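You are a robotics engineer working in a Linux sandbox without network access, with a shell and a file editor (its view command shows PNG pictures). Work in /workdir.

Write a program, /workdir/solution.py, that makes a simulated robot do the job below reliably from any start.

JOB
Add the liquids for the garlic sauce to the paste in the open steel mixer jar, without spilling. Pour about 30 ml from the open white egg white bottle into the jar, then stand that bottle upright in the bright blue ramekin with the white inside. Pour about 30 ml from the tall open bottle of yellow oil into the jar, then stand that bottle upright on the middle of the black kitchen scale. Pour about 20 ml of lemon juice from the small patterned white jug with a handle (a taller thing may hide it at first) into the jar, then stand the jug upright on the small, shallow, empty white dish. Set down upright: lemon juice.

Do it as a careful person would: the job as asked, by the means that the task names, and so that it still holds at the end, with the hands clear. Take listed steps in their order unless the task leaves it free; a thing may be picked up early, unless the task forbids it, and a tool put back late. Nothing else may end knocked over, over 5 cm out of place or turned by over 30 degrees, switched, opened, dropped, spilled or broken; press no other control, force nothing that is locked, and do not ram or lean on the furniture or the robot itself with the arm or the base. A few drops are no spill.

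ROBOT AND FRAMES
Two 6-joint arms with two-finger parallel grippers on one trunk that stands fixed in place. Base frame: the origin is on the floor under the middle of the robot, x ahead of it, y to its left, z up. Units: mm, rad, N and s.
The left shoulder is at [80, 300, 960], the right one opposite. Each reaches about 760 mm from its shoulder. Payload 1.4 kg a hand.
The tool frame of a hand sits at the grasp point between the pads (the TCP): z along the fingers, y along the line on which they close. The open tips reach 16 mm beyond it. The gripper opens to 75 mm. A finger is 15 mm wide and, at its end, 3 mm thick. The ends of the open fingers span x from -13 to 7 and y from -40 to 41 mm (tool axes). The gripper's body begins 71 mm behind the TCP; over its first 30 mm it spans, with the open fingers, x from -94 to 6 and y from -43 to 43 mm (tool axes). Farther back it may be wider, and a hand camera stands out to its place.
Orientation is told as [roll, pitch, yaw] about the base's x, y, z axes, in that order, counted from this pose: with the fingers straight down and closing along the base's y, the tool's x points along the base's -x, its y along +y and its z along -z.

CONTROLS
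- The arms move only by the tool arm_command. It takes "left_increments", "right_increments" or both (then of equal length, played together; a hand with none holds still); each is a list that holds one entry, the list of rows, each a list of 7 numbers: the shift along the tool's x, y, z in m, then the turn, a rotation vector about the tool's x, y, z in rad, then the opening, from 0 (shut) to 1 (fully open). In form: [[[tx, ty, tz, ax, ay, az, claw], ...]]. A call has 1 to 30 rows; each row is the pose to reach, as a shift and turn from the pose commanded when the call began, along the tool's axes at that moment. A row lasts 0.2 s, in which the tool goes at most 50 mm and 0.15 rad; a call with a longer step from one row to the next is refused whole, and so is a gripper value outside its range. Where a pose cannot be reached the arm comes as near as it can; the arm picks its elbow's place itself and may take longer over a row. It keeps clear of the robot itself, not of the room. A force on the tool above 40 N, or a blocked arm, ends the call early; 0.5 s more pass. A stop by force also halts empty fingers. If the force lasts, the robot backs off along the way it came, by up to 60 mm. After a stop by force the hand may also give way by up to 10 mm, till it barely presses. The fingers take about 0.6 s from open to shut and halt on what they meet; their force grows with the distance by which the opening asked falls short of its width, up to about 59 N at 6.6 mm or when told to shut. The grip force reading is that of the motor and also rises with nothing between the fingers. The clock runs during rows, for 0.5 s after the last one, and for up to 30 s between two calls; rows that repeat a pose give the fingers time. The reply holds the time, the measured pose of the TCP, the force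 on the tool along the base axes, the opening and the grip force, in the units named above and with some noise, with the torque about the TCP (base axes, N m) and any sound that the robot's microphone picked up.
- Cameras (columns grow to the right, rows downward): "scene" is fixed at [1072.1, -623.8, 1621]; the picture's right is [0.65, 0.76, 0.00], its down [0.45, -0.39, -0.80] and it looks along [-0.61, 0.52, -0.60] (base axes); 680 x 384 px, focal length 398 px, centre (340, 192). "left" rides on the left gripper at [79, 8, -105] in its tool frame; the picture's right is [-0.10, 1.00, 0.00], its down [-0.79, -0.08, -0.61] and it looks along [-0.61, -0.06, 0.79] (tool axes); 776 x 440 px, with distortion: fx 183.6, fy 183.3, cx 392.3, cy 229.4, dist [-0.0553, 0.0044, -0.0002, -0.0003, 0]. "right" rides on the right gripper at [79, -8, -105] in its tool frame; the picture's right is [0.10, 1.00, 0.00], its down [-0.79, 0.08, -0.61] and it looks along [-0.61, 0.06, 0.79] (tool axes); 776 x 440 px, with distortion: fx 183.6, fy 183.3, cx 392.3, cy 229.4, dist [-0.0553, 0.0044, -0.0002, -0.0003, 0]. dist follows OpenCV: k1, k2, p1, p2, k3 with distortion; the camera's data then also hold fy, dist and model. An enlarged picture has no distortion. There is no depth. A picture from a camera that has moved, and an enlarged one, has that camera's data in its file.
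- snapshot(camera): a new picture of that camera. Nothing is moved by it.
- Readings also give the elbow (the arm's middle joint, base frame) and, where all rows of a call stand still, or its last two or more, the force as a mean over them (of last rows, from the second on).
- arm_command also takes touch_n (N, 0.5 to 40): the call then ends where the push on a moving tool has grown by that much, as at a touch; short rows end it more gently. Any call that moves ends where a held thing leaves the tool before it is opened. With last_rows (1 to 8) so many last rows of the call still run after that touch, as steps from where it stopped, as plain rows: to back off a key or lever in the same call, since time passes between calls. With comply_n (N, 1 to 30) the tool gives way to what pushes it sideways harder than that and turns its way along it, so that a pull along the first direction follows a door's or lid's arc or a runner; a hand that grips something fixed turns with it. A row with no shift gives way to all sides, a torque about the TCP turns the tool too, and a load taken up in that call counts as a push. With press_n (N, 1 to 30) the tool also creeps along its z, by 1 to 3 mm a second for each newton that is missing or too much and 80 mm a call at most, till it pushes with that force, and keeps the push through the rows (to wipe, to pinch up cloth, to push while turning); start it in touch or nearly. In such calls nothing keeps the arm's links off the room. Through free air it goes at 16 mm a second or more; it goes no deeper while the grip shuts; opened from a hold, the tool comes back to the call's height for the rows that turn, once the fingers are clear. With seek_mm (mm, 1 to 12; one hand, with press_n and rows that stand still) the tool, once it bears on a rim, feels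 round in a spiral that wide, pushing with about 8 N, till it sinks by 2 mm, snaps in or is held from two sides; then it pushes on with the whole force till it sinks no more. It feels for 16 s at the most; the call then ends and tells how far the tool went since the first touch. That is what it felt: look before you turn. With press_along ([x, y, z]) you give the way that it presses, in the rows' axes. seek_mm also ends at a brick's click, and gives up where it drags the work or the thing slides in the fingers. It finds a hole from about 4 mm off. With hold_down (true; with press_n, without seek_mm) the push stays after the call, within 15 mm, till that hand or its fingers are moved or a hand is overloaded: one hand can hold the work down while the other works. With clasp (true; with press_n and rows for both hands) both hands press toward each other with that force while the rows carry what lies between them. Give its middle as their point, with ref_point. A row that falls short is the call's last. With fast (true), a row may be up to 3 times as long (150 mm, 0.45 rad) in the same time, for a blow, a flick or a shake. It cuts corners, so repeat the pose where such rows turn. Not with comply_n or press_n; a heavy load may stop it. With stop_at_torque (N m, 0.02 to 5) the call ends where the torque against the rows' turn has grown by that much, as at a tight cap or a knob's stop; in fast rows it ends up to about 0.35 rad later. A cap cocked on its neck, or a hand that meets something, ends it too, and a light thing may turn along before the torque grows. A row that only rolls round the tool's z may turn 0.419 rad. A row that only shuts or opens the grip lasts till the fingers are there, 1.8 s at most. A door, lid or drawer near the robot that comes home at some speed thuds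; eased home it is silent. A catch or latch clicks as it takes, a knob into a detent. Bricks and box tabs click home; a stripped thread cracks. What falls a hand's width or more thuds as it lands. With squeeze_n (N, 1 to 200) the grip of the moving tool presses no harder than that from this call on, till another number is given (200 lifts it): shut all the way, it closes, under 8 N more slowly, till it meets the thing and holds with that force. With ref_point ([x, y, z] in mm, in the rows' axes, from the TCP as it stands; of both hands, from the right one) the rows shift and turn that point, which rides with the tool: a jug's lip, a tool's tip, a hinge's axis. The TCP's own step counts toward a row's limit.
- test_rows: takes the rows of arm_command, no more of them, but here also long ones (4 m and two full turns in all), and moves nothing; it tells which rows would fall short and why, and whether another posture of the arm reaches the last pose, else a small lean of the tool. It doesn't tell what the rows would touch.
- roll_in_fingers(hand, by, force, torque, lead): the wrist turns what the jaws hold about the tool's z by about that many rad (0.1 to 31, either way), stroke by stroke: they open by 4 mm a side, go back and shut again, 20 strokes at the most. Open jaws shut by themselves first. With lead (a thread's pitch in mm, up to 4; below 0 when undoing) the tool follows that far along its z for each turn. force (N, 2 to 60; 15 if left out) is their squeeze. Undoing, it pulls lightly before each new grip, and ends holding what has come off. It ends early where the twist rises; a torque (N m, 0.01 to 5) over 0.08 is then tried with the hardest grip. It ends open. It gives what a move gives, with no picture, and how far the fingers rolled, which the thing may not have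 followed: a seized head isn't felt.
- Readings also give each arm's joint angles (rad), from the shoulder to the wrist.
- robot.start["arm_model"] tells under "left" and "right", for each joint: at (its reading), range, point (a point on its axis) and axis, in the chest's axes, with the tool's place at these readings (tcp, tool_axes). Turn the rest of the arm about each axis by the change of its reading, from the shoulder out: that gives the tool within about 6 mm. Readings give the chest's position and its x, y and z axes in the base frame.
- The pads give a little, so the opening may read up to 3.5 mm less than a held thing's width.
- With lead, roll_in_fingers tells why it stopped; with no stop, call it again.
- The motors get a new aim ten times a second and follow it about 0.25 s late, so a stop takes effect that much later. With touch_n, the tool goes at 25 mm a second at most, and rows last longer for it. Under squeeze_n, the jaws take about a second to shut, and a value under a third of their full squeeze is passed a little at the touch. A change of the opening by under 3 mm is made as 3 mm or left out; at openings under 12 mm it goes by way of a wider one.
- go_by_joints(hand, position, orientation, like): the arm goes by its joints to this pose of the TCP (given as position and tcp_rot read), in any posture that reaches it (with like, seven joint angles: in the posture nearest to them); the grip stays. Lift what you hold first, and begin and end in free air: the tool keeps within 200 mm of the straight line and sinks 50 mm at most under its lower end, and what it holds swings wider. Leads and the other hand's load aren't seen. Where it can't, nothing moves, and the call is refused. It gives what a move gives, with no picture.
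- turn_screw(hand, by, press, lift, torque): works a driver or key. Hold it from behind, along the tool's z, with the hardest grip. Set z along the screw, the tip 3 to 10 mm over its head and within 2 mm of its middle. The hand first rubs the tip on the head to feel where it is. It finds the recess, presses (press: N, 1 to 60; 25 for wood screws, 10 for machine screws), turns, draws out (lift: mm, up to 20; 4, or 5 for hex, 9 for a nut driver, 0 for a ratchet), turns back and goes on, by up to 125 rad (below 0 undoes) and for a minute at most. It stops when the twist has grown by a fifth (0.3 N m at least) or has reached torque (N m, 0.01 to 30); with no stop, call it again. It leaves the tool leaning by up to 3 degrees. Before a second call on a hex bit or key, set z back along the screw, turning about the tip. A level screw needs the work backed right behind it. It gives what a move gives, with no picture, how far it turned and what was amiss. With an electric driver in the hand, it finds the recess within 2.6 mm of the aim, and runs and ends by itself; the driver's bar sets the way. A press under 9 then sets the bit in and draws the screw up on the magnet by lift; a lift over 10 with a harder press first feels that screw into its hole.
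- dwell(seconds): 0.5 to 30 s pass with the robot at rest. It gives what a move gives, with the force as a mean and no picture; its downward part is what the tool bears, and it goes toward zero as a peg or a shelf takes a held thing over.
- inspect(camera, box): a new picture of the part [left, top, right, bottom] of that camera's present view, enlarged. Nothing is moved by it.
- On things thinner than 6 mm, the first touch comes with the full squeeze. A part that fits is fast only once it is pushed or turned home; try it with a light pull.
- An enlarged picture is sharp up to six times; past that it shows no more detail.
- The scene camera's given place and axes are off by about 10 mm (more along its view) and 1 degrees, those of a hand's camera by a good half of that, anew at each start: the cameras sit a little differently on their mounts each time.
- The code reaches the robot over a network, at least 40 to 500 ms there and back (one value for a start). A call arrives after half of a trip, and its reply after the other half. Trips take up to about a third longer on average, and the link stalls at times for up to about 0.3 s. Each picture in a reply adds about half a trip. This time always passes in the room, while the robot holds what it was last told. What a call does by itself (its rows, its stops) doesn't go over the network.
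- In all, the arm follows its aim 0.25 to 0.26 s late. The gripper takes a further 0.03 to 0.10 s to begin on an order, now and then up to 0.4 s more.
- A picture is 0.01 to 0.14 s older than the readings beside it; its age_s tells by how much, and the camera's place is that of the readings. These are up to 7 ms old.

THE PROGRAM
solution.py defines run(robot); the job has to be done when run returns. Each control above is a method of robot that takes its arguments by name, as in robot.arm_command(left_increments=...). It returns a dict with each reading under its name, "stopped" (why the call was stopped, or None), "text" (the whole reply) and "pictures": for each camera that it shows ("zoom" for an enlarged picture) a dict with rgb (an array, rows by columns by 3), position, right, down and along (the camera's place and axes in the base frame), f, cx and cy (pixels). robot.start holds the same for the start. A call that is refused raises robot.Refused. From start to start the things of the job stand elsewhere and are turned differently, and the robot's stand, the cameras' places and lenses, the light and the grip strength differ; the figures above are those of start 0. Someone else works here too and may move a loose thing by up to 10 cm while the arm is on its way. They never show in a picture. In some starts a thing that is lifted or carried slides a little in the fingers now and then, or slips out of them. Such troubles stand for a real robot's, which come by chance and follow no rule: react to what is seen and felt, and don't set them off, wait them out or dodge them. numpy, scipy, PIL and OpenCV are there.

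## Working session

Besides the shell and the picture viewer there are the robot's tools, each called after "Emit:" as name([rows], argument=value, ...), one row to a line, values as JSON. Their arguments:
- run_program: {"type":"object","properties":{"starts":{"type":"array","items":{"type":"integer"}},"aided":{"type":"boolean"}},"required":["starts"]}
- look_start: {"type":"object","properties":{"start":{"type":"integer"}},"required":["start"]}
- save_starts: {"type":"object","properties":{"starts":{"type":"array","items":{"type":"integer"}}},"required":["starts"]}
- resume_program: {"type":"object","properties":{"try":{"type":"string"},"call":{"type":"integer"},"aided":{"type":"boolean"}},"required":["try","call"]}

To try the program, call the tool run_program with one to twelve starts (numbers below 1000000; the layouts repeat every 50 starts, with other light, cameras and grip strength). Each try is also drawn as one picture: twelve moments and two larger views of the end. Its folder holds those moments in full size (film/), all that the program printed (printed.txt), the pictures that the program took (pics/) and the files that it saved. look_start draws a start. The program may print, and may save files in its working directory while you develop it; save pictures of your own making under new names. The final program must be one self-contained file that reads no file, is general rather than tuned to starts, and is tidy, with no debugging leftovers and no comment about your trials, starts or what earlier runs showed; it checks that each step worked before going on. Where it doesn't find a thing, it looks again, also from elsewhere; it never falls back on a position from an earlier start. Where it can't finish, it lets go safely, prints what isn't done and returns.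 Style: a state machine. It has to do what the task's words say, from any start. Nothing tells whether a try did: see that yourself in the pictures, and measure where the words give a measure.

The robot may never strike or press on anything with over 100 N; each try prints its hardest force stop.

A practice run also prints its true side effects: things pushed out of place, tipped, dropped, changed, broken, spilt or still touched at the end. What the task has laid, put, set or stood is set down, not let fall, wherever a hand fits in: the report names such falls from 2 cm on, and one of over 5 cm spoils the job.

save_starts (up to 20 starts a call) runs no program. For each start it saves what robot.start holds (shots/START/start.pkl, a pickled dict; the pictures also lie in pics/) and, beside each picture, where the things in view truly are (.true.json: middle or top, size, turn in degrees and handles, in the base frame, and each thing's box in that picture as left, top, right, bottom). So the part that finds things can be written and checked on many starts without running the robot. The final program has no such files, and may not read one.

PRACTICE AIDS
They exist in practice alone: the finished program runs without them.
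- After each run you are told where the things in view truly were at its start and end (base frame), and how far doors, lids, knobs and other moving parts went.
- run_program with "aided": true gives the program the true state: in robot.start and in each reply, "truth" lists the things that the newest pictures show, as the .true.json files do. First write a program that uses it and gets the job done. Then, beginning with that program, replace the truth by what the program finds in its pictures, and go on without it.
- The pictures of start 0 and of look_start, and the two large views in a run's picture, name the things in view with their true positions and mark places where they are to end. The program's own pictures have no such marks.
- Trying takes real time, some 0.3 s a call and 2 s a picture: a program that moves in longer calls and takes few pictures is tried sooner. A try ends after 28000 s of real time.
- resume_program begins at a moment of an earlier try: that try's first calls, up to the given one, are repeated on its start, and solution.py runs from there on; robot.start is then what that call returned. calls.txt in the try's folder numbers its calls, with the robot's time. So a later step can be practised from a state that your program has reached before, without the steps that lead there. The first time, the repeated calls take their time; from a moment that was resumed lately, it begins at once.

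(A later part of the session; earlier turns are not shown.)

```bash
cd /workdir; cat src/50_rig.py
```

```text
# ---------------------------------------------------------------- moving the arms and taking pictures

ROW_TIME = 0.2
JOINT_FRICTION = np.array([0.24, 0.28, 0.4, 0.42, 0.39, 0.3]) * DEG
JOINT_STIFFNESS = np.array([45, 45, 110, 10, 10, 11]) * 1000.0
COMMAND_RANGE = JOINT_RANGE + [0.012, -0.012] + np.outer(np.arange(6) == 2, [FOREARM_BEND + 0.05, 0])
BRISK, STEADY, SLOW, CREEP = (200.0, 0.62), (140.0, 0.5), (50.0, 0.25), (50.0, 0.1)


class Failed(Exception):
    """A step did not work."""


def densely(poses):
    """A path through these poses in small steps."""
    legs = [between(A, B, 2 + int(np.abs(difference(B, A) * [1, 1, 1, 200, 200, 200]).max() / 15))
            for A, B in zip(poses, poses[1:])]
    return np.concatenate([legs[0][:1]] + [leg[1:] for leg in legs])


def timed(path, pace):
    """The poses along a path, one for each row, easing in and out."""
    steps = difference(path[1:], path[:-1])
    durations = np.maximum(*(np.linalg.norm(part, axis=1) / speed for part, speed in zip(np.hsplit(steps, 2), pace))) + 1e-6
    ends = np.cumsum(durations)
    count = math.ceil(ends[-1] / ROW_TIME)
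    count += min(count - 1, 2)
    rates = np.minimum(np.minimum(np.arange(1, count + 1), np.arange(count, 0, -1)), 3)
    times = np.cumsum(rates) / rates.sum() * ends[-1]
    k = np.minimum(np.searchsorted(ends, times), len(steps) - 1)
    return nudged(path[k], steps[k] * (1 + (times - ends[k]) / durations[k])[:, None])


class Arm:
    """One arm: its readings, what it holds, and what its soft joints need on top of a wanted posture."""

    def __init__(self, hand, calibration, readings):
        self.hand, self.calibration = hand, calibration
        self.read(readings)
        self.command, self.opening = forward(hand, self.q), FULL_OPENING
        self.last_way, self.bias = np.zeros(6), np.zeros(6)
        self.held, self.in_hand, self.weight = None, np.eye(4), 0.0

    def read(self, readings):
        self.q, self.width = joint_angles(readings, self.hand), readings[self.hand + '_gripper_width']

    @property
    def tool(self):
        return self.calibration.tool(self.hand, self.q)

    def joints(self, T):
        return self.calibration.joints(self.hand, T)

    def parts(self):
        return self.calibration.arm_parts(self.hand, self.q, self.width)

    def sag(self, q):
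        """How far each joint gives under one newton at the middle of the held thing."""
        middle = apply(self.in_hand, [0, 0, 0.38 * self.held.shape.height]) if self.held else np.zeros(3)
        height = apply(forward(self.hand, q[..., None, :] + 1e-3 * np.r_[np.zeros((1, 6)), np.eye(6)]), middle)[..., 2]
        return (height[..., 1:] - height[..., :1]) / 1e-3 / JOINT_STIFFNESS

    def commands(self, poses, weight):
        """The poses to command so that the tool goes through the given ones, its load changing to weight at the start."""
        q = self.joints(densely([self.tool, *poses]))[0]
        ways = [self.last_way]
        for step in np.diff(q, axis=0):
            ways.append(np.clip(ways[-1] + step / (0.1 * DEG), -1, 1))
        self.last_way, self.weight = ways[-1], weight
        wanted = np.clip(q + JOINT_FRICTION * ways + weight * self.sag(q) + self.bias, *COMMAND_RANGE.T)
        return np.concatenate([self.command[None], forward(self.hand, wanted)])

    def swing_to(self, q):
        """The poses on the way to a posture if each joint turns evenly."""
        return list(self.calibration.tool(self.hand, np.linspace(self.q, q, 12)[1:]))

    def learn(self):
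        """Put down what the joints lack of their command to the load first, and the rest to a bias."""
        lack = inverse(self.hand, self.command)[0] - self.q - JOINT_FRICTION * self.last_way
        sag = self.sag(self.q)
        if self.weight > 0:
            self.weight = max(0.1, lack @ sag / (sag @ sag))
        self.bias = lack - self.weight * sag


class Rig:
    """The robot: moves, grips and pictures."""

    def __init__(self, robot):
        self.robot, self.time = robot, robot.start['t']
        self.began = self.pause = 0.0
        self.world = World(robot.start)
        self.arms = {hand: Arm(hand, self.world.calibration, robot.start) for hand in SIDE}

    def other(self, arm):
        return next(other for other in self.arms.values() if other is not arm)

    def play(self, rows):
        """Command a list of poses for each of one or both arms."""
        length = max(map(len, rows.values()))
        for first in range(0, length, 30):
            call = {}
            for arm, poses in rows.items():
                poses = poses[np.minimum(np.arange(first, min(first + 30, length)), len(poses) - 1)]
                steps = inv(arm.command) @ poses
                claw = np.full(len(poses), arm.opening / FULL_OPENING)
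                call[arm.hand + '_increments'] = [np.c_[steps[:, :3, 3] / 1000, turn_of(steps[:, :3, :3]), claw].tolist()]
                arm.command = poses[-1]
            before, duration = self.time, ROW_TIME * len(poses) + 0.5
            self.take(self.robot.arm_command(**call), rows)
            self.began, self.pause = self.time - duration, self.time - duration - before

    def take(self, reply, moved):
        self.time = reply['t']
        for arm in self.arms.values():
            arm.read(reply)
            if arm.held:
                arm.held.pose = arm.tool @ arm.in_hand
        short = any(arm.hand + ' hand out of reach' in reply['text'] for arm in moved)
        if reply['stopped'] or short:
            for arm in moved:
                arm.command, arm.bias = forward(arm.hand, arm.q + arm.weight * arm.sag(arm.q)), np.zeros(6)
            raise Failed(reply['stopped'] or 'a pose was out of reach')

    def move(self, arm, poses, pace=STEADY, weight=None):
        self.move_all({arm: poses}, pace, weight)

    def move_all(self, paths, pace=BRISK, weight=None):
        self.play({arm: timed(arm.commands(poses, arm.weight if weight is None else weight), pace) for arm, poses in paths.items()})
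        for arm in paths:
            arm.learn()

    def nudge(self, arm, start, goal, pace):
        """Move on by the step between two poses, leaving the allowances for load and friction as they are."""
        q = inverse(arm.hand, arm.command)[0] + arm.joints(goal)[0] - arm.joints(start)[0]
        self.play({arm: timed(np.array([arm.command, forward(arm.hand, np.clip(q, *COMMAND_RANGE.T))]), pace)})

    def settle(self, arm, T, within=2.0):
        for _ in range(3):
            if np.linalg.norm(difference(arm.tool, T) * [1, 1, 1, 120, 120, 120]) < within:
                break
            self.move(arm, [T], SLOW)

    def grip(self, arm, opening):
        arm.opening = opening
        self.play({arm: np.array([arm.command] * 4)})

    def view(self, picture, camera):
        view = View(picture, camera, {hand: (arm.q, arm.width) for hand, arm in self.arms.items()})
        view.pose = self.world.calibration.camera(view)
        return view

    def picture(self, camera):
        return self.view(self.robot.snapshot(camera=camera)['pictures'][camera], camera)

    def enlarged(self, wide, pixels):
        """A new, enlarged picture of the part of a wide view that has these pixels."""
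        low = np.clip(pixels.min(0), 0, wide.size - 20)
        high = np.clip(pixels.max(0), low + 19, wide.size - 1)
        reply = self.robot.inspect(camera=wide.camera, box=[*map(float, low), *map(float, high)])
        return self.view(reply['pictures']['zoom'], wide.camera)
```

```bash
cd /workdir; cat src/60_plan.py
```

```text
# ---------------------------------------------------------------- planning

AMPLE = 35.0
STANDOFF = 85.0
OVERSHOOT = 26.0    # how far the open fingers go past the jug to turn its handle away


@dataclass
class Liquid:
    """How much is wanted of a liquid, and how it runs. Amounts are in ml."""

    dose: float
    filling: float      # roughly, in its vessel
    head: float         # what stands over the lip when 1 ml/s runs
    power: float        # how steeply the flow grows with that
    delay: float        # seconds till the stream answers a tilt
    shown: float        # the share of the flow that its pictures show
    pouring_head: float     # what is to stand over the lip while it is poured
    smear: float        # the length in mm over which its stream looks the same


@dataclass
class Vessel:
    """How a vessel is gripped and poured, and where it ends. Angles are in degrees."""

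    label: str
    goal: str
    weight: float       # roughly, in N
    grips: tuple        # height of the grip and dip of the fingers, the best first
    highest_grip: float
    ahead: float        # how far its axis stands beyond the grasp point
    lip: tuple          # radius and height of its rim
    lead: float         # how far the lip goes past the jar's middle
    gap: float          # how high it should stay over the jar's rim where it would hide its own stream
    asides: tuple       # angles between the fingers and the way it tips, the best first
    crossing: float     # what it costs to tip it toward the arm's own side, where it hides the jar
    dry_tilt: float     # up to here nothing runs out
    steepest: float
    wall: float
    liquid: Liquid


VESSELS = {
    'egg': Vessel('egg white bottle', 'ramekin', 1.8, ((79, 20), (84, 15), (73, 25), (70, 31), (70, 38)), 95, 3,
                  (13, 138), -12, 20, (70, 60, 80, 50, 90), 20, 52, 96, 1.5, Liquid(30, 170, 2.2, 1.1, 0.2, 0.7, 6.5, 0.9)),
    'oil': Vessel('oil bottle', 'scale', 2.6, ((92, 16), (88, 23), (98, 10), (80, 31), (72, 39)), 130, 0,
                  (12, 218), -12, 20, (80, 70, 90, 60), 25, 62, 96, 1.5, Liquid(30, 215, 7, 1.8, 0.3, 0.6, 12, 0.45)),
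    'jug': Vessel('lemon juice jug', 'dish', 1.5, ((65, 23), (64, 28), (67, 20), (64, 35), (64, 43)), 76, 5,
                  (23, 80), 6, 45, (45, 53, 61, 69, 77, 85), 2, 47, 86, 2.5, Liquid(20, 70, 2.5, 1.5, 0.25, 1.3, 4.5, 0.45)),
}
# Where a vessel's foot rests on each of the goals, in the goal's frame.
SEATS = {'ramekin': (0, 0, 8), 'scale': (17, 0, 18), 'dish': (0, 0, 8)}


def raised(T, height):
    return shift(0, 0, height) @ T


def drawn_back(T, distance):
    return T @ shift(0, 0, -distance)


def inward(arm, T):
    return unit((arm_base(arm.hand) - T[:3, 3]) * [1, 1, 0])


def lift_off(arm, T, goal):
    """The poses that lift a thing off the counter, or out of its goal."""
    if np.linalg.norm(T[:2, 3] - goal.pose[:2, 3]) < 45:
        return [raised(T, 50)]
    return [raised(T, 10), shift(35 * Z + 10 * inward(arm, T)) @ T]


class Space:
    """Tells how much room an arm has, with a given thing in its hand, among the things and the other arm."""

    def __init__(self, rig, arm, but=(), held=None, in_hand=None, opening=FULL_OPENING, also=()):
        self.arm, self.held, self.in_hand, self.opening = arm, held, in_hand, opening
        stands = [arm_base(hand) + circle(55, z) for hand in SIDE for z in range(-100, 51, 15)]
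        parts = [part for thing in rig.world.others(held, *but) for part in thing.parts()]
        self.obstacles = cKDTree(np.vstack([*stands, *parts, *rig.other(arm).parts(), *also]))
        self.hand = np.vstack(hand_parts(arm.hand, opening))
        self.load = apply(in_hand, np.vstack(held.shape.parts)[::2]) if held else np.zeros((0, 3))

    def distance(self, points):
        return self.obstacles.query(points, distance_upper_bound=AMPLE + 45)[0].min(-1)

    def room(self, poses):
        """The least gap at each pose, up to AMPLE; below 0 where the arm can't take the pose."""
        q, spare = self.arm.joints(poses)
        if spare.min() < -0.03:
            return np.minimum(spare * 100, -1)
        links = self.arm.calibration.chain(self.arm.hand, q)[1]
        forearm = np.linspace(links[:, 1], links[:, 2], 8, axis=1)
        hand = apply(poses, self.hand)
        gaps = [self.distance(np.concatenate([hand, apply(poses, self.load)], 1)), hand[..., 2].min(1) - COUNTER + 12,
                self.distance(np.concatenate([forearm, links[:, 3:]], 1)) - 38, 16 + spare * 200]
        return np.minimum(np.min(gaps, 0), AMPLE)

    def room_along(self, poses):
        return self.room(densely(poses)).min()

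    def route(self, start, goal):
        """The poses to go through: straight if there is room, else rising and drawing in on the way."""
        def aside(T, rise, draw):
            return shift(Z * max(0, rise - T[2, 3]) + draw * inward(self.arm, T)) @ T

        ends = self.room(np.array([start, goal]))
        options = [] if self.held else [[start, *self.arm.swing_to(self.arm.joints(goal)[0])]]
        for rise in 0, *np.arange(min(start[2, 3], goal[2, 3]) + 50, 1330, 50):
            for draw_start, draw_goal in (0, 0), (90, 0), (0, 90), (90, 90):
                options.append([start, aside(start, rise, 0), aside(start, rise, draw_start),
                                aside(goal, rise, draw_goal), aside(goal, rise, 0), goal])
                options.append([start, aside(start, rise, draw_start), aside(goal, rise, draw_goal), goal])
        options.sort(key=lambda poses: np.linalg.norm(np.diff(np.array(poses)[:, :3, 3], axis=0), axis=1).sum())
        best = -np.inf, None
        for poses in options:
            path = densely(poses)
            apart = [np.linalg.norm(path[:, :3, 3] - T[:3, 3], axis=1) for T in (start, goal)]
            wanted = np.minimum(np.minimum(*(room - 3 + 0.08 * far for room, far in zip(ends, apart))), 25)
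            room = self.room(path)
            if (room >= wanted).all() and room.min() > 0:
                return poses[1:]
            best = max(best, (room.min() + 0.1 * (room - wanted).min(), poses), key=lambda pair: pair[0])
        return best[1][1:] if best[0] > 9 else None


class Pour:
    """One way to tip a held vessel over the jar: toward a bearing, over the place of its rim that lies at spin."""

    def __init__(self, space, jar, bearing, spin, nearer, gap):
        self.space, self.jar, self.vessel = space, jar, VESSELS[space.held.name]
        self.bearing, self.spin, self.nearer, self.gap = bearing, spin, nearer, gap
        self.lip = polar(self.vessel.lip[0], spin, self.vessel.lip[1])

    def tools(self, tilts):
        """The tool's poses at these tilts: the lip comes over the jar before anything can run, as low as clears its rim."""
        space, rim, tilts = self.space, self.jar.pose[:3, 3] + Z * self.jar.shape.height, np.asarray(tilts, float)
        short = self.nearer + 130 * np.maximum(1 - tilts / self.vessel.dry_tilt, 0)
        lip = rim + polar(self.vessel.lead, self.bearing) + short[:, None] * inward(space.arm, self.jar.pose)
        axes = rot(Z, self.bearing) @ rot(Y, tilts * DEG) @ rot(Z, -self.spin)
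        T = pose(axes, lip - axes @ self.lip) @ inv(space.in_hand)
        points = apply(T, np.vstack([space.hand, space.load])) - rim
        beyond = np.clip(np.hypot(points[..., 0], points[..., 1]) - self.jar.shape.radius - 18, 0, 70)
        T[:, 2, 3] += (self.gap - points[..., 2] - beyond).max(1)
        return T

    def tool(self, tilt):
        return self.tools([tilt])[0]

    def stream_gap(self, hand):
        """How far the falling liquid passes from a tree of points on the hand."""
        fall = np.arange(0, 120, 3.0)[:, None]
        axes = rot(Y, np.linspace(self.vessel.steepest - 24, self.vessel.steepest - 6, 3) * DEG) @ rot(Z, -self.spin)
        stream = np.vstack([throw * np.sqrt(fall) * X - fall * Z for throw in (0, 2.5)]) @ axes + self.lip
        return hand.query(apply(self.space.in_hand, stream.reshape(-1, 3)))[0].min()

    def parts(self, tilt):
        """Points on the arm and the vessel at this tilt."""
        arm, T = self.space.arm, self.tool(tilt)
        vessel = [apply(T @ self.space.in_hand, part) for part in self.space.held.shape.parts]
        return arm.calibration.arm_parts(arm.hand, arm.joints(T)[0], 60) + vessel

    def lip_at(self, T):
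        return apply(T @ self.space.in_hand, self.lip)


def looking_from(arm, eye, target):
    """The tool's pose at which its camera is at eye and has the target in the clear, under the fingers."""
    sight = unit(target - eye)
    axes = heading(azimuth(sight), math.asin(-sight[2]) + 3 * DEG)
    return pose(axes, eye - axes @ arm.calibration.mount[arm.hand][:3, 3])


def watching_pose(rig, arm, pour, tried):
    """Where the free hand sees most of the stream against the jar's inside, away from the poses already tried."""
    vessel, rim = pour.vessel, pour.jar.pose[:3, 3] + Z * pour.jar.shape.height
    swept = [part for tilt in np.linspace(vessel.dry_tilt, vessel.steepest - 4, 5) for part in pour.parts(tilt)]
    space = Space(rig, arm, also=swept + pour.parts(0) + pour.parts(vessel.dry_tilt / 2))
    in_the_way = cKDTree(np.vstack(swept + [part for thing in rig.world.others(pour.space.held, pour.jar) for part in thing.parts()]))
    stream = np.r_[pour.lip_at(pour.tool(vessel.steepest - 14))[:2], rim[2]] + np.arange(-64, 45, 4)[:, None] * Z
    homeward = azimuth(arm_base(arm.hand) - rim)
    best = -np.inf, None
    for swing, rise, distance in itertools.product(np.arange(-50, 51, 10) * DEG, np.array([18, 26, 34, 42]) * DEG, (300, 360, 420)):
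        eye = rim + distance * polar(math.cos(rise), homeward + swing, math.sin(rise))
        T, rays = looking_from(arm, eye, rim), unit(eye - stream)
        in_mouth = np.linalg.norm(stream + rays * (rim[2] - stream[:, 2:]) / rays[:, 2:] - rim, axis=1) < 60
        sight_lines = stream[:, None] + rays[:, None] * np.arange(-60, 260, 8)[:, None]
        seen = 4 * np.count_nonzero(in_mouth & (in_the_way.query(sight_lines, distance_upper_bound=20)[0].min(1) > 19))
        room = space.room(T[None])[0]
        cost = 0.02 * distance + 4 * abs(swing) + sum(12 for other in tried if np.linalg.norm(other[:3, 3] - T[:3, 3]) < 90)
        best = max(best, (room - 40 * (room < 18) + 0.7 * min(seen, 48) - cost, T), key=lambda pair: pair[0])
        if best[1] is T:  # dev
            watching_pose.last = f'w{seen}/{swing / DEG:.0f}/{rise / DEG:.0f}/{distance}/r{room:.0f}'  # dev
    return best[1]


def handle_bearing(thing):
    return azimuth(-thing.pose[:3, 0])


def best_pour(space, jar):
    """The best way to pour and its merit."""
    vessel, hand = VESSELS[space.held.name], space.arm.hand
    tilts = np.r_[0, vessel.dry_tilt / 2, np.linspace(vessel.dry_tilt, vessel.steepest, 5)]
    fingers = cKDTree(np.vstack(hand_parts(hand, space.opening, 4)))
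    ahead = azimuth(inv(space.in_hand)[:3, 2])
    outward = azimuth(jar.pose[:3, 3] - arm_base(hand))
    options = []
    for side, aside in itertools.product((1, -1), vessel.asides):
        spin = ahead + side * aside * DEG
        if not space.held.shape.tubes or abs(wrap(spin - math.pi)) > 50 * DEG:
            wetting = 0.6 * max(0, 18 - Pour(space, jar, 0, spin, 0, 0).stream_gap(fingers)) + 0.2 * abs(aside - vessel.asides[0])
            crossing = side * SIDE[hand] > 0
            wanted_gap = vessel.gap if crossing or aside > 65 else 20
            for swing, nearer, gap in itertools.product(np.arange(-45, 46, 15) * DEG, (0, 15, 26, 36, 44), (20, 14, 33, 45)):
                cost = wetting + 4 * abs(swing) + vessel.crossing * crossing + 0.003 * nearer ** 2 + 0.2 * abs(gap - wanted_gap)
                options.append((cost, Pour(space, jar, outward + side * (math.pi / 2 + swing), spin, nearer, gap)))
    best = -np.inf, None
    for cost, pour in sorted(options, key=lambda option: option[0]):
        if 20 - cost > best[0] and space.arm.joints(pour.tool(vessel.dry_tilt))[1] > 0:
            poses = pour.tools(tilts)
            room, load = space.room(poses).min(), apply(poses, space.load) - jar.pose[:3, 3]
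            behind = np.max(load[..., 0] - 60, where=load[..., 2] < jar.shape.height + 45, initial=0)
            best = max(best, (min(room, 20) - cost - 0.08 * behind - 30 * (room < 8), pour), key=lambda pair: pair[0])
    return best


def seat_of(goal):
    return apply(goal.pose, SEATS[goal.name])


def best_placing(rig, arm, thing, in_hand, goal):
    """The best pose of the vessel on its goal and its merit."""
    carrying = Space(rig, arm, (goal,), thing, in_hand, 60)
    leaving = Space(rig, arm, (thing, goal))
    seat = seat_of(goal)
    outward = azimuth(seat - arm_base(arm.hand))
    best = -np.inf, None
    for swing in sorted(np.arange(-80, 81, 10) * DEG, key=abs):
        if AMPLE - 8 * abs(swing) > best[0]:
            stand = pose(rot(Z, outward + swing - azimuth(inv(in_hand)[:3, 2])), seat)
            T = stand @ inv(in_hand)
            room = min(carrying.room_along([raised(T, 80), T]), leaving.room_along([T, drawn_back(T, 65)]))
            best = max(best, (room - 8 * abs(swing), stand), key=lambda pair: pair[0])
    return best


def pushed_handle(thing, bearing, overshoot):
    """The jug's pose once the open fingers have gone this far past it, and by what angle they have turned its handle."""
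    off = wrap(handle_bearing(thing) - bearing)
    push = abs(off) - (58 - 0.6 * overshoot) * DEG
    if not thing.shape.tubes or push < 0 or abs(off) > 160 * DEG:
        return thing.pose, 0.0
    return shift(polar(7 * push, bearing)) @ thing.pose @ pose(rot(Z, -np.sign(off) * push)), push


def best_grip(rig, arm, thing, errand):
    """The best grip for what is left of the errand with a vessel, as (merit, bearing, height, dip)."""
    vessel, things = VESSELS[thing.name], rig.world.things
    space = Space(rig, arm, (thing,))
    outward = azimuth(thing.pose[:3, 3] - arm_base(arm.hand))
    options = []
    for rank, (height, dip) in enumerate(vessel.grips):
        for swing in np.arange(-70, 71, 5) * DEG:
            T = grip_pose(thing, outward + swing, height, dip)
            turned, push = pushed_handle(thing, outward + swing, OVERSHOOT / 2)
            path = [drawn_back(T, STANDOFF), T, shift(turned[:3, 3] - thing.pose[:3, 3]) @ T, *lift_off(arm, T, things[vessel.goal])]
            room = min(space.room_along(path), 24)
            cost = 6 * abs(swing) + 9 * push + 50 * (push > 75 * DEG) + 30 * (room < 6)
            options.append((room - cost, rank, (outward + swing, height, dip), inv(T) @ pose(turned[:3, :3], thing.pose[:3, 3])))
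    best = -np.inf, 0.0, 0.0, 0.0
    for rank in range(len(vessel.grips)):
        merit, _, grip, in_hand = max((option for option in options if option[1] == rank), key=lambda option: option[0])
        if merit - rank > best[0]:
            carrying = Space(rig, arm, (), thing, in_hand, 2 * thing.shape.radius_at(grip[1]))
            pouring = best_pour(carrying, things['jar'])[0] if 'pour' in errand else 20
            placing = best_placing(rig, arm, thing, in_hand, things[vessel.goal])[0]
            best = max(best, (merit - rank + pouring - 20 + min(placing - 20, 0), *grip))
    return best


def grip_pose(thing, bearing, height, dip):
    return pose(heading(bearing, dip * DEG), thing.pose[:3, 3] + polar(-VESSELS[thing.name].ahead, bearing, height))
```

```bash
cd /workdir; cat src/70_pour.py
```

```text
# ---------------------------------------------------------------- measuring the dose

PITCH = 0.3     # mm for each pixel of the gauge
GRAVITY = 9810.0


def thin(image):
    """What is narrow in a picture: steps and broad shades are taken out."""
    return image - median_filter(image, size=(1, 27))


class Gauge:
    """Measures the stream in enlarged pictures of the jar's mouth, against a picture taken before it ran."""

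    def __init__(self, view, jar, lip, smear):
        self.view, self.lip, self.smear, self.side = view, lip, smear / PITCH, unit(np.cross(lip - view.eye, Z))
        rim = jar[:3, 3] + Z * SHAPES['jar'].height
        mouth, edge = (self.on_plane(rim + circle(radius, 0)) for radius in (62, 82))
        self.falls = np.arange(edge[:, 1].min(), edge[:, 1].max(), PITCH)
        self.corner = np.array([-120 * PITCH, self.falls[0]])
        self.cells = np.dstack(np.meshgrid(np.arange(240.0), np.arange(len(self.falls))))
        points = lip + (self.corner[0] + PITCH * self.cells[..., :1]) * self.side - self.falls[:, None, None] * Z
        self.pixels = view.pixels(points).astype(np.float32)
        self.free = ((self.pixels > 12) & (self.pixels < view.size - 13)).all(-1)
        self.mouth = self.covered([mouth], 0) & (np.abs(self.cells[..., 0] - 120) < 80)
        self.drift, self.sharp = np.zeros(2), 0.0
        self.dry = remap(view.tones[..., 0], self.pixels)
        self.thin = thin(self.dry)

    def on_plane(self, points):
        """Where points show on the upright plane through the lip, as (to the side, down)."""
        normal, rays = np.cross(self.side, Z), points - self.view.eye
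        met = self.view.eye - self.lip + rays * ((self.lip - self.view.eye) @ normal / (rays @ normal))[:, None]
        return np.c_[met @ self.side, -met[:, 2]]

    def covered(self, outlines, margin):
        mask = np.zeros(self.cells.shape[:2], np.uint8)
        for outline in outlines:
            hull = cv2.convexHull(np.clip((outline - self.corner) / PITCH, -5000, 5000).astype(np.int32))
            cv2.fillConvexPoly(mask, hull, 1)
            cv2.polylines(mask, [hull], True, 1, 1 + int(2 * margin / PITCH))
        return mask > 0

    def aligned(self, view):
        """A picture laid over the dry one, as the watching hand creeps."""
        def detail(image):
            return blurred(image, 2) - cv2.blur(image, (41, 41))

        dry = detail(self.dry)
        slopes = np.dstack(np.gradient(dry)[::-1])[self.free]
        for _ in range(5):
            latest = remap(view.tones[..., 0], remap(self.pixels, self.cells + self.drift))
            error = (detail(latest) - dry)[self.free]
            weighted = slopes.T / (1 + (error / 0.03) ** 2)
            self.drift -= np.linalg.solve(weighted @ slopes + 1e-4 * np.eye(2), weighted @ error)
        if np.median(np.abs(error)) > 0.7 * np.median(np.abs(dry[self.free])):
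            raise Failed('the jar no longer looks as it did')
        return latest

    def wet(self, latest, clear):
        """Where liquid falls. It is thin and sharp, unlike the reflections in the steel, and new in each picture."""
        change = thin(latest) - self.thin
        fine, coarse = (cv2.GaussianBlur(change, (0, 0), sigma, sigmaY=self.smear) for sigma in (0.7, 2.2))
        before, self.sharp = self.sharp, fine - coarse
        clue = np.abs(self.sharp) > max(0.048, 12 * np.median(np.abs(self.sharp[clear])))
        patches = cv2.connectedComponents(cv2.dilate(clue.astype(np.uint8), np.ones((7, 11), np.uint8)))[1]
        renewed, whole = (np.bincount(patches.ravel(), part.ravel() ** 2) for part in (self.sharp - before, self.sharp))
        wet = (np.abs(fine) > 0.35 * cv2.dilate(np.abs(fine), np.ones((5, 15), np.uint8))) & clear & (patches > 0)
        wet = wet & (renewed > 0.35 * whole)[patches]
        return cv2.morphologyEx(wet.astype(np.uint8), cv2.MORPH_CLOSE, np.ones((1, 7), np.uint8))

    def flow(self, view, lip, parts):
        """The flow in ml/s, or None if the stream's way can't be seen. parts: what stands in the view."""
        self.free &= ~self.covered([self.on_plane(part) for part in parts], 8)
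        clear = self.free & self.mouth
        rows = np.count_nonzero(clear[:, 100:140].all(1))
        self.rows = rows  # dev
        if rows < 25:
            return None
        wet = self.wet(self.aligned(view), clear)
        self.shown = None, wet  # dev
        count = np.cumsum(wet, 1, dtype=int)
        into_run = count - np.maximum.accumulate(count * (1 - wet), 1)
        sections = math.pi / 4 * PITCH ** 2 * ((2 * into_run - 1) * wet).sum(1)
        speeds = np.sqrt(2 * GRAVITY * np.maximum(self.falls + lip[2] - self.lip[2] + 5, 5))
        return float(sections @ speeds) / 1000 / (rows + 15)


class Watch:
    """The free hand's camera, trained on the jar's mouth. seen_at: where that camera has the jar."""

    def __init__(self, rig, way, wide, seen_at):
        self.rig, self.way, self.wide = rig, way, wide
        self.offset = seen_at[:3, 3] - way.jar.pose[:3, 3]
        self.box = wide.pixels(seen_at[:3, 3] + circle(92, way.jar.shape.height))
        lip = way.lip_at(way.tool(way.vessel.steepest - 14)) + self.offset
        self.gauge = Gauge(rig.enlarged(wide, self.box), seen_at, lip, way.vessel.liquid.smear)

    def flow(self):
        """The flow in a new picture, if that shows it, and the picture's age."""
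        arm, view = self.way.space.arm, self.rig.enlarged(self.wide, self.box)
        parts = [part + self.offset for part in arm.parts()[:5] + arm.held.parts()]
        self.last = view, parts  # dev
        return self.gauge.flow(view, self.way.lip_at(arm.tool) + self.offset, parts), view.age


def capacity(shape, vessel, tilts):
    """How many ml a vessel keeps at these tilts."""
    z = np.arange(3, shape.height, 0.5)
    radius = shape.radius_at(z) - vessel.wall
    edge = np.clip((vessel.lip[0] - 2.5 - np.outer(1 / np.tan(tilts * DEG), shape.height - z)) / radius, -1, 1)
    return (radius ** 2 * (np.arccos(edge) - edge * np.sqrt(1 - edge ** 2))).sum(1) * 0.5 / 1000


class Dose:
    """Reckons what has run out, weighing guesses at the filling, at the liquid's speed and at the gauge's scale."""

    def __init__(self, shape, vessel, time, tilt):
        self.liquid, self.time = vessel.liquid, time
        self.tilts = np.arange(100, 30, -0.25)
        self.keeps = capacity(shape, vessel, self.tilts)
        filling, speed, scale = np.ix_(np.linspace(-3.5, 3.5, 700), np.linspace(-2, 2, 7), np.linspace(-2, 2, 9))
        self.filling = self.liquid.filling * (1 + 0.2 * filling)
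        self.speed, self.scale = np.exp(0.3 * speed), self.liquid.shown * np.exp(0.25 * scale)
        self.belief = -0.5 * (filling ** 2 + speed ** 2 + scale ** 2)
        self.poured = self.flow = 0 * self.filling * self.speed
        self.history = [(time, tilt)]

    def run_until(self, time):
        times = np.linspace(self.time, time, 2 + int((time - self.time) / 0.1))
        for tilt in np.interp(times[1:] - self.liquid.delay, *np.array(self.history).T):
            over = np.maximum(self.filling - self.poured - np.interp(-tilt, -self.tilts, self.keeps), 0)
            self.flow = np.minimum(self.speed * (over / self.liquid.head) ** self.liquid.power, 4 * over)
            self.poured = self.poured + self.flow * (times[1] - times[0])
        self.time = time

    def see(self, flow):
        """Weigh in a measured flow. Drops may be missed, and now and then something else is taken for one."""
        noticed = 0.02 + 0.88 * (1 - np.exp(-self.scale * self.flow / 0.35))
        if flow < 0.02:
            self.belief = self.belief + np.log(1 - noticed)
        else:
            error = np.log((flow + 0.15) / (self.scale * self.flow + 0.15)) / 0.55
            self.belief = self.belief + np.log(noticed) - 3 * np.log1p(error ** 2 / 5)

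    def weights(self):
        weights = np.exp(self.belief - self.belief.max()).sum(2, keepdims=True)
        return weights / weights.sum()

    def mean(self, values):
        return float((self.weights() * values).sum())

    def tilt_for(self, over):
        """The tilt at which this many ml stand over the lip, if the vessel is as full as it well may be."""
        left = (self.filling - self.poured).ravel()
        order = np.argsort(left)
        most = np.interp(0.95, np.cumsum(self.weights().ravel()[order]), left[order])
        return np.interp(most - over, self.keeps, self.tilts)
```

```bash
cd /workdir; cat src/80_job.py
```

```text
# ---------------------------------------------------------------- the job

# The postures from which either hand looks over the counter; it rests in the first lookout.
RISEN = (-0.04, -0.14, 1.51, 1.39, 1.56, -0.04)
LOOKOUTS = [(-0.28, -0.04, 1.12, 1.43, 1.28, -0.40), (0.28, -0.59, 2.05, 0.37, 1.59, -1.48), (0.61, 0.33, 0.58, 1.45, 2.13, 0.49)]
OUTPOSTS = [(-0.17, 0.36, 1.11, 0.46, 1.13, -1.42), (0.28, 0.16, 1.45, 0.23, 1.62, 1.56), (-0.24, 0.62, 0.9, 0.28, 0.34, -1.76)]
SEARCH_ORDER = ('jar', 'oil', 'egg', 'ramekin', 'scale', 'dish', 'jug')
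PATIENCE = 14       # mishaps before the job is given up


def surroundings(middle, radius):
    return middle + np.vstack([circle(radius, z, radius) for z in (0, 150)])


def upright(T):
    return pose(rot(Z, azimuth(T[:3, 0])), T[:3, 3])


class Job:
    """A state machine: each state is a method that returns the next one. A state that fails leads to recover."""

    def __init__(self, robot):
        self.rig = Rig(robot)
        self.world, self.things = self.rig.world, self.rig.world.things
        self.first_view = self.rig.view(robot.start['pictures']['scene'], 'scene')
        self.errands = {name: ['pour', 'place'] for name in VESSELS}
        self.poured = dict.fromkeys(VESSELS, 0.0)
        self.mishaps, self.tilt, self.watched_from = 0, 0.0, []
        self.arm = self.rig.arms['left']
        self.thing = self.vessel = self.goal = None
        self.grip = self.origin = self.first_seen = self.stand = None
        self.way = self.watch = self.dose = None
        self.note = self.world.note  # dev

    def run(self):
        state = self.survey
        while state:
            self.enter(state)  # dev
            try:
                state = state()
            except Exception as trouble:    # whatever it is, a vessel must not stay tipped
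                self.trace()  # dev
                print('%s: %s' % (state.__name__.replace('_', ' '), trouble))
                self.mishaps += 1
                state = self.recover if self.mishaps < PATIENCE + 5 else None
        undone = ['%s the %s' % (step, VESSELS[name].label) for name, errand in self.errands.items() for step in errand]
        print('Not done: ' + ', '.join(undone) if undone else 'All three liquids are poured and their vessels stand in place.')

    def enter(self, state):  # dev
        pass  # dev

    def trace(self):  # dev
        pass  # dev

    def record(self, *what):  # dev
        pass  # dev

    @property
    def errand(self):
        return self.errands[self.thing.name]

    # ------------------------------------------------------------ looking

    def scene_view(self, middle, radius=170):
        self.first_view.pose = self.world.calibration.camera(self.first_view)
        return self.rig.enlarged(self.first_view, self.first_view.pixels(surroundings(middle, radius)))

    def scene_views(self):
        return [self.scene_view(np.array([560, y, COUNTER])) for y in (230, 0, -230)]

    def hand_views(self, arm, y):
        """A wide picture from a hand, and an enlarged one of the counter about this y."""
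        wide = self.rig.picture(arm.hand)
        self.world.calibration.take_bearings(wide)
        worktop = WORKTOP[12:-12:6, ::6].reshape(-1, 3)
        ahead = worktop[(np.abs(worktop[:, 1] - y) < 190) & wide.shows(worktop)]
        if not len(ahead):
            return [wide]
        middle = np.clip(np.median(wide.pixels(ahead), 0), [190, 108], wide.size - [191, 109])
        return [wide, self.rig.enlarged(wide, middle + [[-190, -108], [190, 108]])]

    def views_of(self, thing):
        return [self.scene_view(thing.pose[:3, 3])] + [self.rig.picture(hand) for hand in SIDE]

    def look_over(self):
        """Bring the places of the things that are still to be used up to date."""
        views = self.scene_views() + [self.rig.picture(hand) for hand in SIDE]
        finished = [self.things[name] for done, errand in self.errands.items() if not errand for name in (done, VESSELS[done].goal)]
        for thing in self.world.others(self.arm.held, *finished):
            self.world.stays(thing, views)

    def sight(self, thing, view=None, spread=NEARBY):
        """Take a standing thing's place from the working hand's camera. Fails if it has gone."""
        match = self.world.spot(thing, view or self.rig.picture(self.arm.hand), spread)
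        self.note('sight', thing.name, match.score, match.seen, difference(match.pose, thing.pose) / [1, 1, 1, DEG, DEG, DEG])
        if match.score > SURE and match.seen > 0.25:
            thing.pose = upright(match.pose)
            return match
        before = thing.pose
        if not self.world.stays(thing, self.views_of(thing)):
            if thing.pose is before:
                thing.pose = None
            raise Failed('the %s is not where it was' % thing.name)
        return None

    def sight_held(self, view=None):
        """Follow a slide of the vessel in the fingers, by what has changed in their camera since it was gripped."""
        arm, thing, view = self.arm, self.thing, view or self.rig.picture(self.arm.hand)
        self.world.screen([view], thing)
        expected, downhill = arm.tool @ self.first_seen, unit(arm.tool[2, 1] * arm.tool[:3, 1] - Z)
        still = fit(view, thing.shape, expected, 0.1 * IN_FINGERS, 4)
        slid = max((fit(view, thing.shape, shift(slide * downhill) @ expected, IN_FINGERS, 14) for slide in (0, 13, 26, 39)),
                   key=lambda match: match.score * match.seen)
        self.note('held', still.score, slid.score, slid.seen, difference(slid.pose, expected) / [1, 1, 1, DEG, DEG, DEG], arm.weight, arm.width)
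        if slid.seen > 0.5 and slid.score > max(0.45, still.score + 0.12):
            thing.pose = slid.pose @ inv(expected) @ thing.pose
            self.first_seen, arm.in_hand = inv(arm.tool) @ slid.pose, inv(arm.tool) @ thing.pose
            self.note('SLID', inv(arm.in_hand)[:3, 3])

    def hold_is_safe(self):
        tool = inv(self.arm.in_hand)
        return tool[2, 3] < self.vessel.highest_grip and np.hypot(*tool[:2, 3]) < 19

    def check_hold(self, view=None):
        self.sight_held(view)
        if not self.hold_is_safe():
            raise Failed('the %s has slid in the fingers' % self.vessel.label)

    # ------------------------------------------------------------ moving

    def space(self, arm, *but):
        return Space(self.rig, arm, but, arm.held, arm.in_hand, arm.width)

    def travel(self, arm, goal, toward=None):
        """Go round what stands in the way; near the end, look now and then whether the thing ahead is still there."""
        space = self.space(arm)
        if space.room(arm.tool[None])[0] < 4:
            steps = [shift(up * Z + draw * inward(arm, arm.tool)) @ arm.tool for up, draw in ((30, 0), (20, 25), (0, 35))]
            self.rig.move(arm, [max(steps, key=lambda T: space.room(T[None])[0])], SLOW)
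        route = space.route(arm.tool, goal)
        if route is None:
            raise Failed('no free way for the %s hand' % arm.hand)
        path = densely([arm.tool, *route])
        left = np.cumsum(np.linalg.norm(np.diff(path[::-1, :3, 3], axis=0), axis=1))[::-1]
        stops = [np.count_nonzero(left > rest) for rest in (180, 80) if toward and left[0] > rest + 40]
        for k, leg in enumerate(np.split(path[1:], stops)):
            if k:
                self.sight(toward)
            self.rig.move(arm, list(leg), STEADY if arm.held else BRISK)

    def rest(self, arm):
        if np.abs(arm.q - LOOKOUTS[0]).max() > 0.1:
            self.travel(arm, self.world.calibration.tool(arm.hand, LOOKOUTS[0]))

    def tip(self, tilt):
        start, self.tilt = min(self.tilt, lean(self.thing.pose) / DEG), max(tilt, self.tilt)
        self.rig.move(self.arm, self.way.tools(np.linspace(start, tilt, 2 + int(abs(tilt - start) / 12))[1:]))
        self.tilt = tilt

    def tip_by(self, step, pace):
        poses, self.tilt = self.way.tools([self.tilt, self.tilt + step]), self.tilt + step
        self.rig.nudge(self.arm, *poses, pace)

    def lower(self, rim):
        """Stand the held vessel down, past a rim of this height, and take its weight off the arm."""
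        rig, arm = self.rig, self.arm
        T = self.stand @ inv(arm.in_hand)
        rig.settle(arm, raised(T, rim + 6))
        rig.move(arm, [raised(T, 6)], SLOW)
        if arm.tool[2, 3] < T[2, 3] + 16:
            rig.settle(arm, raised(T, 6))
            self.note('over', difference(arm.tool, T) / [1, 1, 1, DEG, DEG, DEG])
            rig.move(arm, [T], SLOW)
            arm.bias = np.zeros(6)
            rig.move(arm, [raised(T, -3)], SLOW, 0.0)
        self.note('down', difference(arm.tool, T) / [1, 1, 1, DEG, DEG, DEG], arm.bias / DEG)
        if arm.tool[2, 3] > T[2, 3] + 11:
            arm.bias = np.zeros(6)
            rig.move(arm, [raised(arm.tool, 20)], SLOW, self.vessel.weight)
            raise Failed('the %s did not come down' % self.vessel.label)

    def let_go(self):
        """Open the fingers and draw them away from the vessel."""
        arm = self.arm
        arm.held, arm.weight, arm.bias = None, 0.0, np.zeros(6)
        self.rig.grip(arm, FULL_OPENING)
        space, T = self.space(arm, self.thing), arm.tool
        ways = [drawn_back(T, 70), raised(drawn_back(T, 60), 25), raised(drawn_back(T, 45), 45)]
        self.rig.move(arm, [max(ways, key=lambda way: min(space.room(between(T, way)[4:]).min(), 10))], STEADY)

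    # ------------------------------------------------------------ states: finding

    def survey(self):
        """Look over the counter from both hands, calibrate, and find the things."""
        arms, calibration = self.rig.arms.values(), self.world.calibration
        self.rig.move_all({arm: [raised(arm.tool, max(0, 990 - arm.tool[2, 3])), forward(arm.hand, RISEN)] for arm in arms})
        calibration.take_bearings(self.first_view)
        views = [self.first_view]
        for k, posture in enumerate(LOOKOUTS):
            self.rig.move_all({arm: arm.swing_to(posture) for arm in arms})
            views += [view for arm in arms for view in self.hand_views(arm, 130 * SIDE[arm.hand])]
            views += self.scene_views() if k == 0 else []
        self.rig.move_all({arm: arm.swing_to(LOOKOUTS[0]) for arm in arms})
        calibration.adjust(views, [])
        for name in SEARCH_ORDER:
            if self.world.find(self.things[name], views, blur=2 if len(self.world.others()) < 3 else 1):
                calibration.adjust(views, self.world.others())
        for thing in self.world.others():
            self.world.refine(thing, views)
        calibration.adjust(views, self.world.others())
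        return self.choose if len(self.world.others()) == len(self.things) else self.search

    def search(self):
        """Look from elsewhere for the things whose place is not known."""
        views = self.scene_views()
        for posture, arm in itertools.product(OUTPOSTS + LOOKOUTS, self.rig.arms.values()):
            missing = [self.things[name] for name in SEARCH_ORDER if self.things[name].pose is None]
            T = self.world.calibration.tool(arm.hand, posture)
            if missing and not arm.held and self.space(arm).room(T[None])[0] > 15:
                self.travel(arm, T)
                views = views[:3] + views[3:][-6:] + self.hand_views(arm, 180 * SIDE[arm.hand])
                self.rest(arm)
                for thing in missing:
                    if self.world.find(thing, views, least=0.45):
                        self.world.refine(thing, views)
        if self.lacking():
            self.mishaps += PATIENCE // 3
            raise Failed('not found: ' + ', '.join(self.lacking()))
        return self.choose

    def lacking(self):
        """The things that the next errand needs and whose place is not known."""
        needed = next(([name, VESSELS[name].goal, 'jar'] for name, errand in self.errands.items() if errand), [])
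        return [name for name in needed if self.things[name].pose is None]

    def choose(self):
        """Go on with the vessel in hand, or take up the next errand."""
        name = next((name for name, errand in self.errands.items() if errand), None)
        if name is None or self.mishaps > PATIENCE:
            return self.put_back if self.arm.held else self.withdraw
        self.thing, self.vessel, self.goal = self.things[name], VESSELS[name], self.things[VESSELS[name].goal]
        if self.lacking():
            return self.search
        if self.arm.held:
            return self.carry_to_jar if 'pour' in self.errand else self.carry_to_goal
        return self.approach

    # ------------------------------------------------------------ states: picking up

    def approach(self):
        rig, thing = self.rig, self.thing
        for arm in rig.arms.values():
            self.rest(arm)
        self.look_over()
        side = thing.pose[1, 3] + self.goal.pose[1, 3]
        best = -np.inf, None, None
        for arm in sorted(rig.arms.values(), key=lambda arm: -side * SIDE[arm.hand]):
            if best[0] < -25:
                merit, *grip = best_grip(rig, arm, thing, self.errand)
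                best = max(best, (merit, arm, grip), key=lambda option: option[0])
        if best[1] is None:
            raise Failed('no way to grip the %s' % self.vessel.label)
        _, self.arm, self.grip = best
        self.note('grip', best[0], self.arm.hand, self.grip[0] / DEG, *self.grip[1:])
        self.travel(self.arm, drawn_back(grip_pose(thing, *self.grip), STANDOFF), thing)
        return self.reach_in

    def reach_in(self):
        """Bring the open fingers round the vessel. They turn the jug's handle out of their way as they go."""
        rig, arm, thing, bearing = self.rig, self.arm, self.thing, self.grip[0]
        self.sight(thing)
        rig.settle(arm, drawn_back(grip_pose(thing, *self.grip), 58), 3)
        self.sight(thing)
        T, space = grip_pose(thing, *self.grip), self.space(arm, thing)
        overshoot = next((far for far in np.arange(OVERSHOOT, 5, -6) if space.room((shift(polar(far, bearing)) @ T)[None])[0] > 5), 0)
        turned, push = pushed_handle(thing, bearing, overshoot)
        rig.move(arm, [T, shift(polar(overshoot, bearing)) @ T, T] if push else [T], SLOW)
        thing.pose = turned
        self.sight(thing)
        rig.settle(arm, grip_pose(thing, *self.grip))
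        return self.close

    def close(self):
        rig, arm, thing = self.rig, self.arm, self.thing
        rig.grip(arm, 0)
        self.note('closed', arm.width)
        if abs(arm.width - 2 * thing.shape.radius_at(self.grip[1])) > 4.5:
            raise Failed('the fingers did not close on the body of the %s' % self.vessel.label)
        view = rig.picture(arm.hand)
        self.sight(thing, view)
        self.origin, arm.in_hand = thing.pose, inv(arm.tool) @ thing.pose
        arm.in_hand[1, 3] = 0
        arm.held, thing.pose = thing, arm.tool @ arm.in_hand
        match = self.world.spot(thing, view, IN_FINGERS, 14)
        self.note('first', match.score, match.seen, difference(match.pose, thing.pose) / [1, 1, 1, DEG, DEG, DEG])
        self.first_seen = inv(arm.tool) @ match.pose if match.score > LIKELY else arm.in_hand
        return self.lift

    def lift(self):
        self.rig.move(self.arm, lift_off(self.arm, self.arm.tool, self.goal), SLOW, self.vessel.weight)
        self.check_hold()
        return self.choose

    # ------------------------------------------------------------ states: pouring

    def carry_to_jar(self):
        rig, arm, watcher, jar = self.rig, self.arm, self.rig.other(self.arm), self.things['jar']
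        self.rest(watcher)
        self.look_over()
        merit, self.way = best_pour(self.space(arm), jar)
        if merit < -45:
            self.mishaps += 1
            print('The %s has to be gripped anew to be poured.' % self.vessel.label)
            return self.put_back
        self.note('pour', merit, self.way.bearing / DEG, self.way.nearer, self.way.gap, 'aside', wrap(self.way.spin - azimuth(inv(arm.in_hand)[:3, 2])) / DEG)
        self.travel(arm, self.way.tool(0), jar)
        self.watched_from.append(watching_pose(rig, watcher, self.way, self.watched_from))
        self.travel(watcher, self.watched_from[-1])
        view = rig.picture(arm.hand)
        self.check_hold(view)
        self.sight(jar, view)
        return self.tip_over

    def tip_over(self):
        """Bring the lip over the jar, short of the tilt at which anything runs, and get the watching camera ready."""
        rig, arm, way, vessel, jar = self.rig, self.arm, self.way, self.vessel, self.things['jar']
        way.space = self.space(arm)
        self.tip(vessel.dry_tilt)
        self.check_hold()
        way.space = self.space(arm)
        self.tip(vessel.dry_tilt + 3)
        wide = rig.picture(rig.other(arm).hand)
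        match = self.world.spot(jar, wide)
        self.note('watch', match.score, match.seen, difference(match.pose, jar.pose) / [1, 1, 1, DEG, DEG, DEG])
        if match.score < SURE:
            self.sight(jar)
        self.watch = Watch(rig, way, wide, match.pose if match.score > LIKELY else jar.pose)
        self.dose = Dose(self.thing.shape, vessel, rig.time, lean(self.thing.pose) / DEG)
        self.record('ready')  # dev
        return self.pour

    def pour(self):
        """Tip a little further, measure the stream, and stop in time for what is still to run."""
        rig, dose, liquid = self.rig, self.dose, self.vessel.liquid
        wanted, before = liquid.dose - self.poured[self.thing.name], dose.history[-1][1]
        step = dose.tilt_for(min(liquid.pouring_head, wanted - dose.mean(dose.poured) + 0.8 * liquid.head)) - before
        self.tip_by(np.clip(step, 0, 3), CREEP)
        dose.history += [(rig.began + 0.25, before), (rig.time - 0.2, lean(self.thing.pose) / DEG)]
        flow, age = self.watch.flow()
        trip = min(0.4 * rig.pause, 0.6)
        dose.run_until(rig.time + trip - age)
        if flow is not None:
            dose.see(flow)
        elif dose.mean(dose.poured) < 4:
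            raise Failed('the stream would be hidden')
        self.record('shot', flow)  # dev
        coming = dose.mean(dose.flow) * (1.5 * trip + 0.5 + liquid.delay + 0.5 * (rig.pause + 0.7))
        if dose.mean(dose.poured) + coming > wanted or self.tilt > self.vessel.steepest:
            return self.tip_back
        return self.pour

    def tip_back(self):
        """Cut the stream off, let the last drops fall into the jar, and come upright."""
        rig, dose, name = self.rig, self.dose, self.thing.name
        if dose:
            self.dose = None
            self.tip_by(-10, BRISK)
            dose.history += [(rig.began + 0.25, dose.history[-1][1]), (rig.time - 0.2, lean(self.thing.pose) / DEG)]
            dose.run_until(rig.time + 1)
            self.poured[name] += dose.mean(dose.poured)
            self.record('back')  # dev
            rig.grip(self.arm, 0)
        self.tip(0)
        self.note('poured', self.poured[name])
        if self.poured[name] > 0.85 * self.vessel.liquid.dose:
            self.errand.remove('pour')
            self.watched_from.clear()
            return self.choose
        raise Failed('only about %.0f ml have run from the %s' % (self.poured[name], self.vessel.label))

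    # ------------------------------------------------------------ states: setting down

    def carry_to_goal(self):
        rig, arm, goal = self.rig, self.arm, self.goal
        self.rest(rig.other(arm))
        self.look_over()
        self.sight_held()
        merit, self.stand = best_placing(rig, arm, self.thing, arm.in_hand, goal)
        self.note('placing', merit)
        self.travel(arm, raised(self.stand, goal.shape.height + 14) @ inv(arm.in_hand), goal)
        return self.set_down

    def set_down(self):
        view = self.rig.picture(self.arm.hand)
        self.sight_held(view)
        self.sight(self.goal, view)
        self.stand = pose(self.stand[:3, :3], seat_of(self.goal))
        self.lower(self.goal.shape.height - SEATS[self.goal.name][2])
        return self.release

    def release(self):
        """Let go, and see that the vessel stands upright on its goal."""
        thing, goal = self.thing, self.goal
        thing.pose = self.stand
        self.let_go()
        view = self.rig.picture(self.arm.hand)
        match = self.sight(thing, view, IN_FINGERS)
        self.sight(goal, view)
        off = thing.pose[:3, 3] - seat_of(goal)
        self.note('seated', off, lean(match.pose) / DEG if match else None)
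        if np.hypot(*off[:2]) > 16 or off[2] > 12 or match and lean(match.pose) > 9 * DEG:
            raise Failed('the %s does not stand well on the %s' % (self.vessel.label, goal.name))
        if 'pour' not in self.errand:
            self.errand.remove('place')
        return self.choose

    def put_back(self):
        """Stand the held vessel down for the time being: where it was taken from if it is still there, else on its goal."""
        arm = self.arm
        self.stand = pose(upright(self.thing.pose)[:3, :3], self.origin[:3, 3])
        if np.linalg.norm(self.thing.pose[:2, 3] - self.origin[:2, 3]) > 45:
            if self.goal.pose is not None:
                return self.carry_to_goal
            self.stand = self.origin
            self.travel(arm, raised(self.stand, 25) @ inv(arm.in_hand))
        self.lower(0)
        self.thing.pose = self.stand
        self.let_go()
        return self.choose

    # ------------------------------------------------------------ states: mishaps and the end

    def recover(self):
        """Get the vessel upright, or the empty hand clear, before anything is tried again."""
        arm, thing = self.arm, self.thing
        if not self.world.others():
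            return self.survey if self.mishaps < 3 else None
        if arm.held and arm.width < thing.shape.radius:
            over_goal = self.goal.pose is not None and np.linalg.norm(thing.place[:2] - self.goal.place[:2]) < 40
            thing.pose = raised(standing(thing.place), over_goal * SEATS[self.goal.name][2])
            self.tilt, self.dose = 0.0, None
            self.let_go()
        elif arm.held:
            if self.tilt:
                return self.tip_back
            self.sight_held()
            return self.choose if self.hold_is_safe() else self.put_back
        elif thing and (thing.pose is None or np.linalg.norm(arm.tool[:2, 3] - thing.pose[:2, 3]) < 50):
            self.let_go()
        self.look_over()
        return self.choose

    def withdraw(self):
        for arm in self.rig.arms.values():
            self.rest(arm)


def run(robot):
    Job(robot).run()
```

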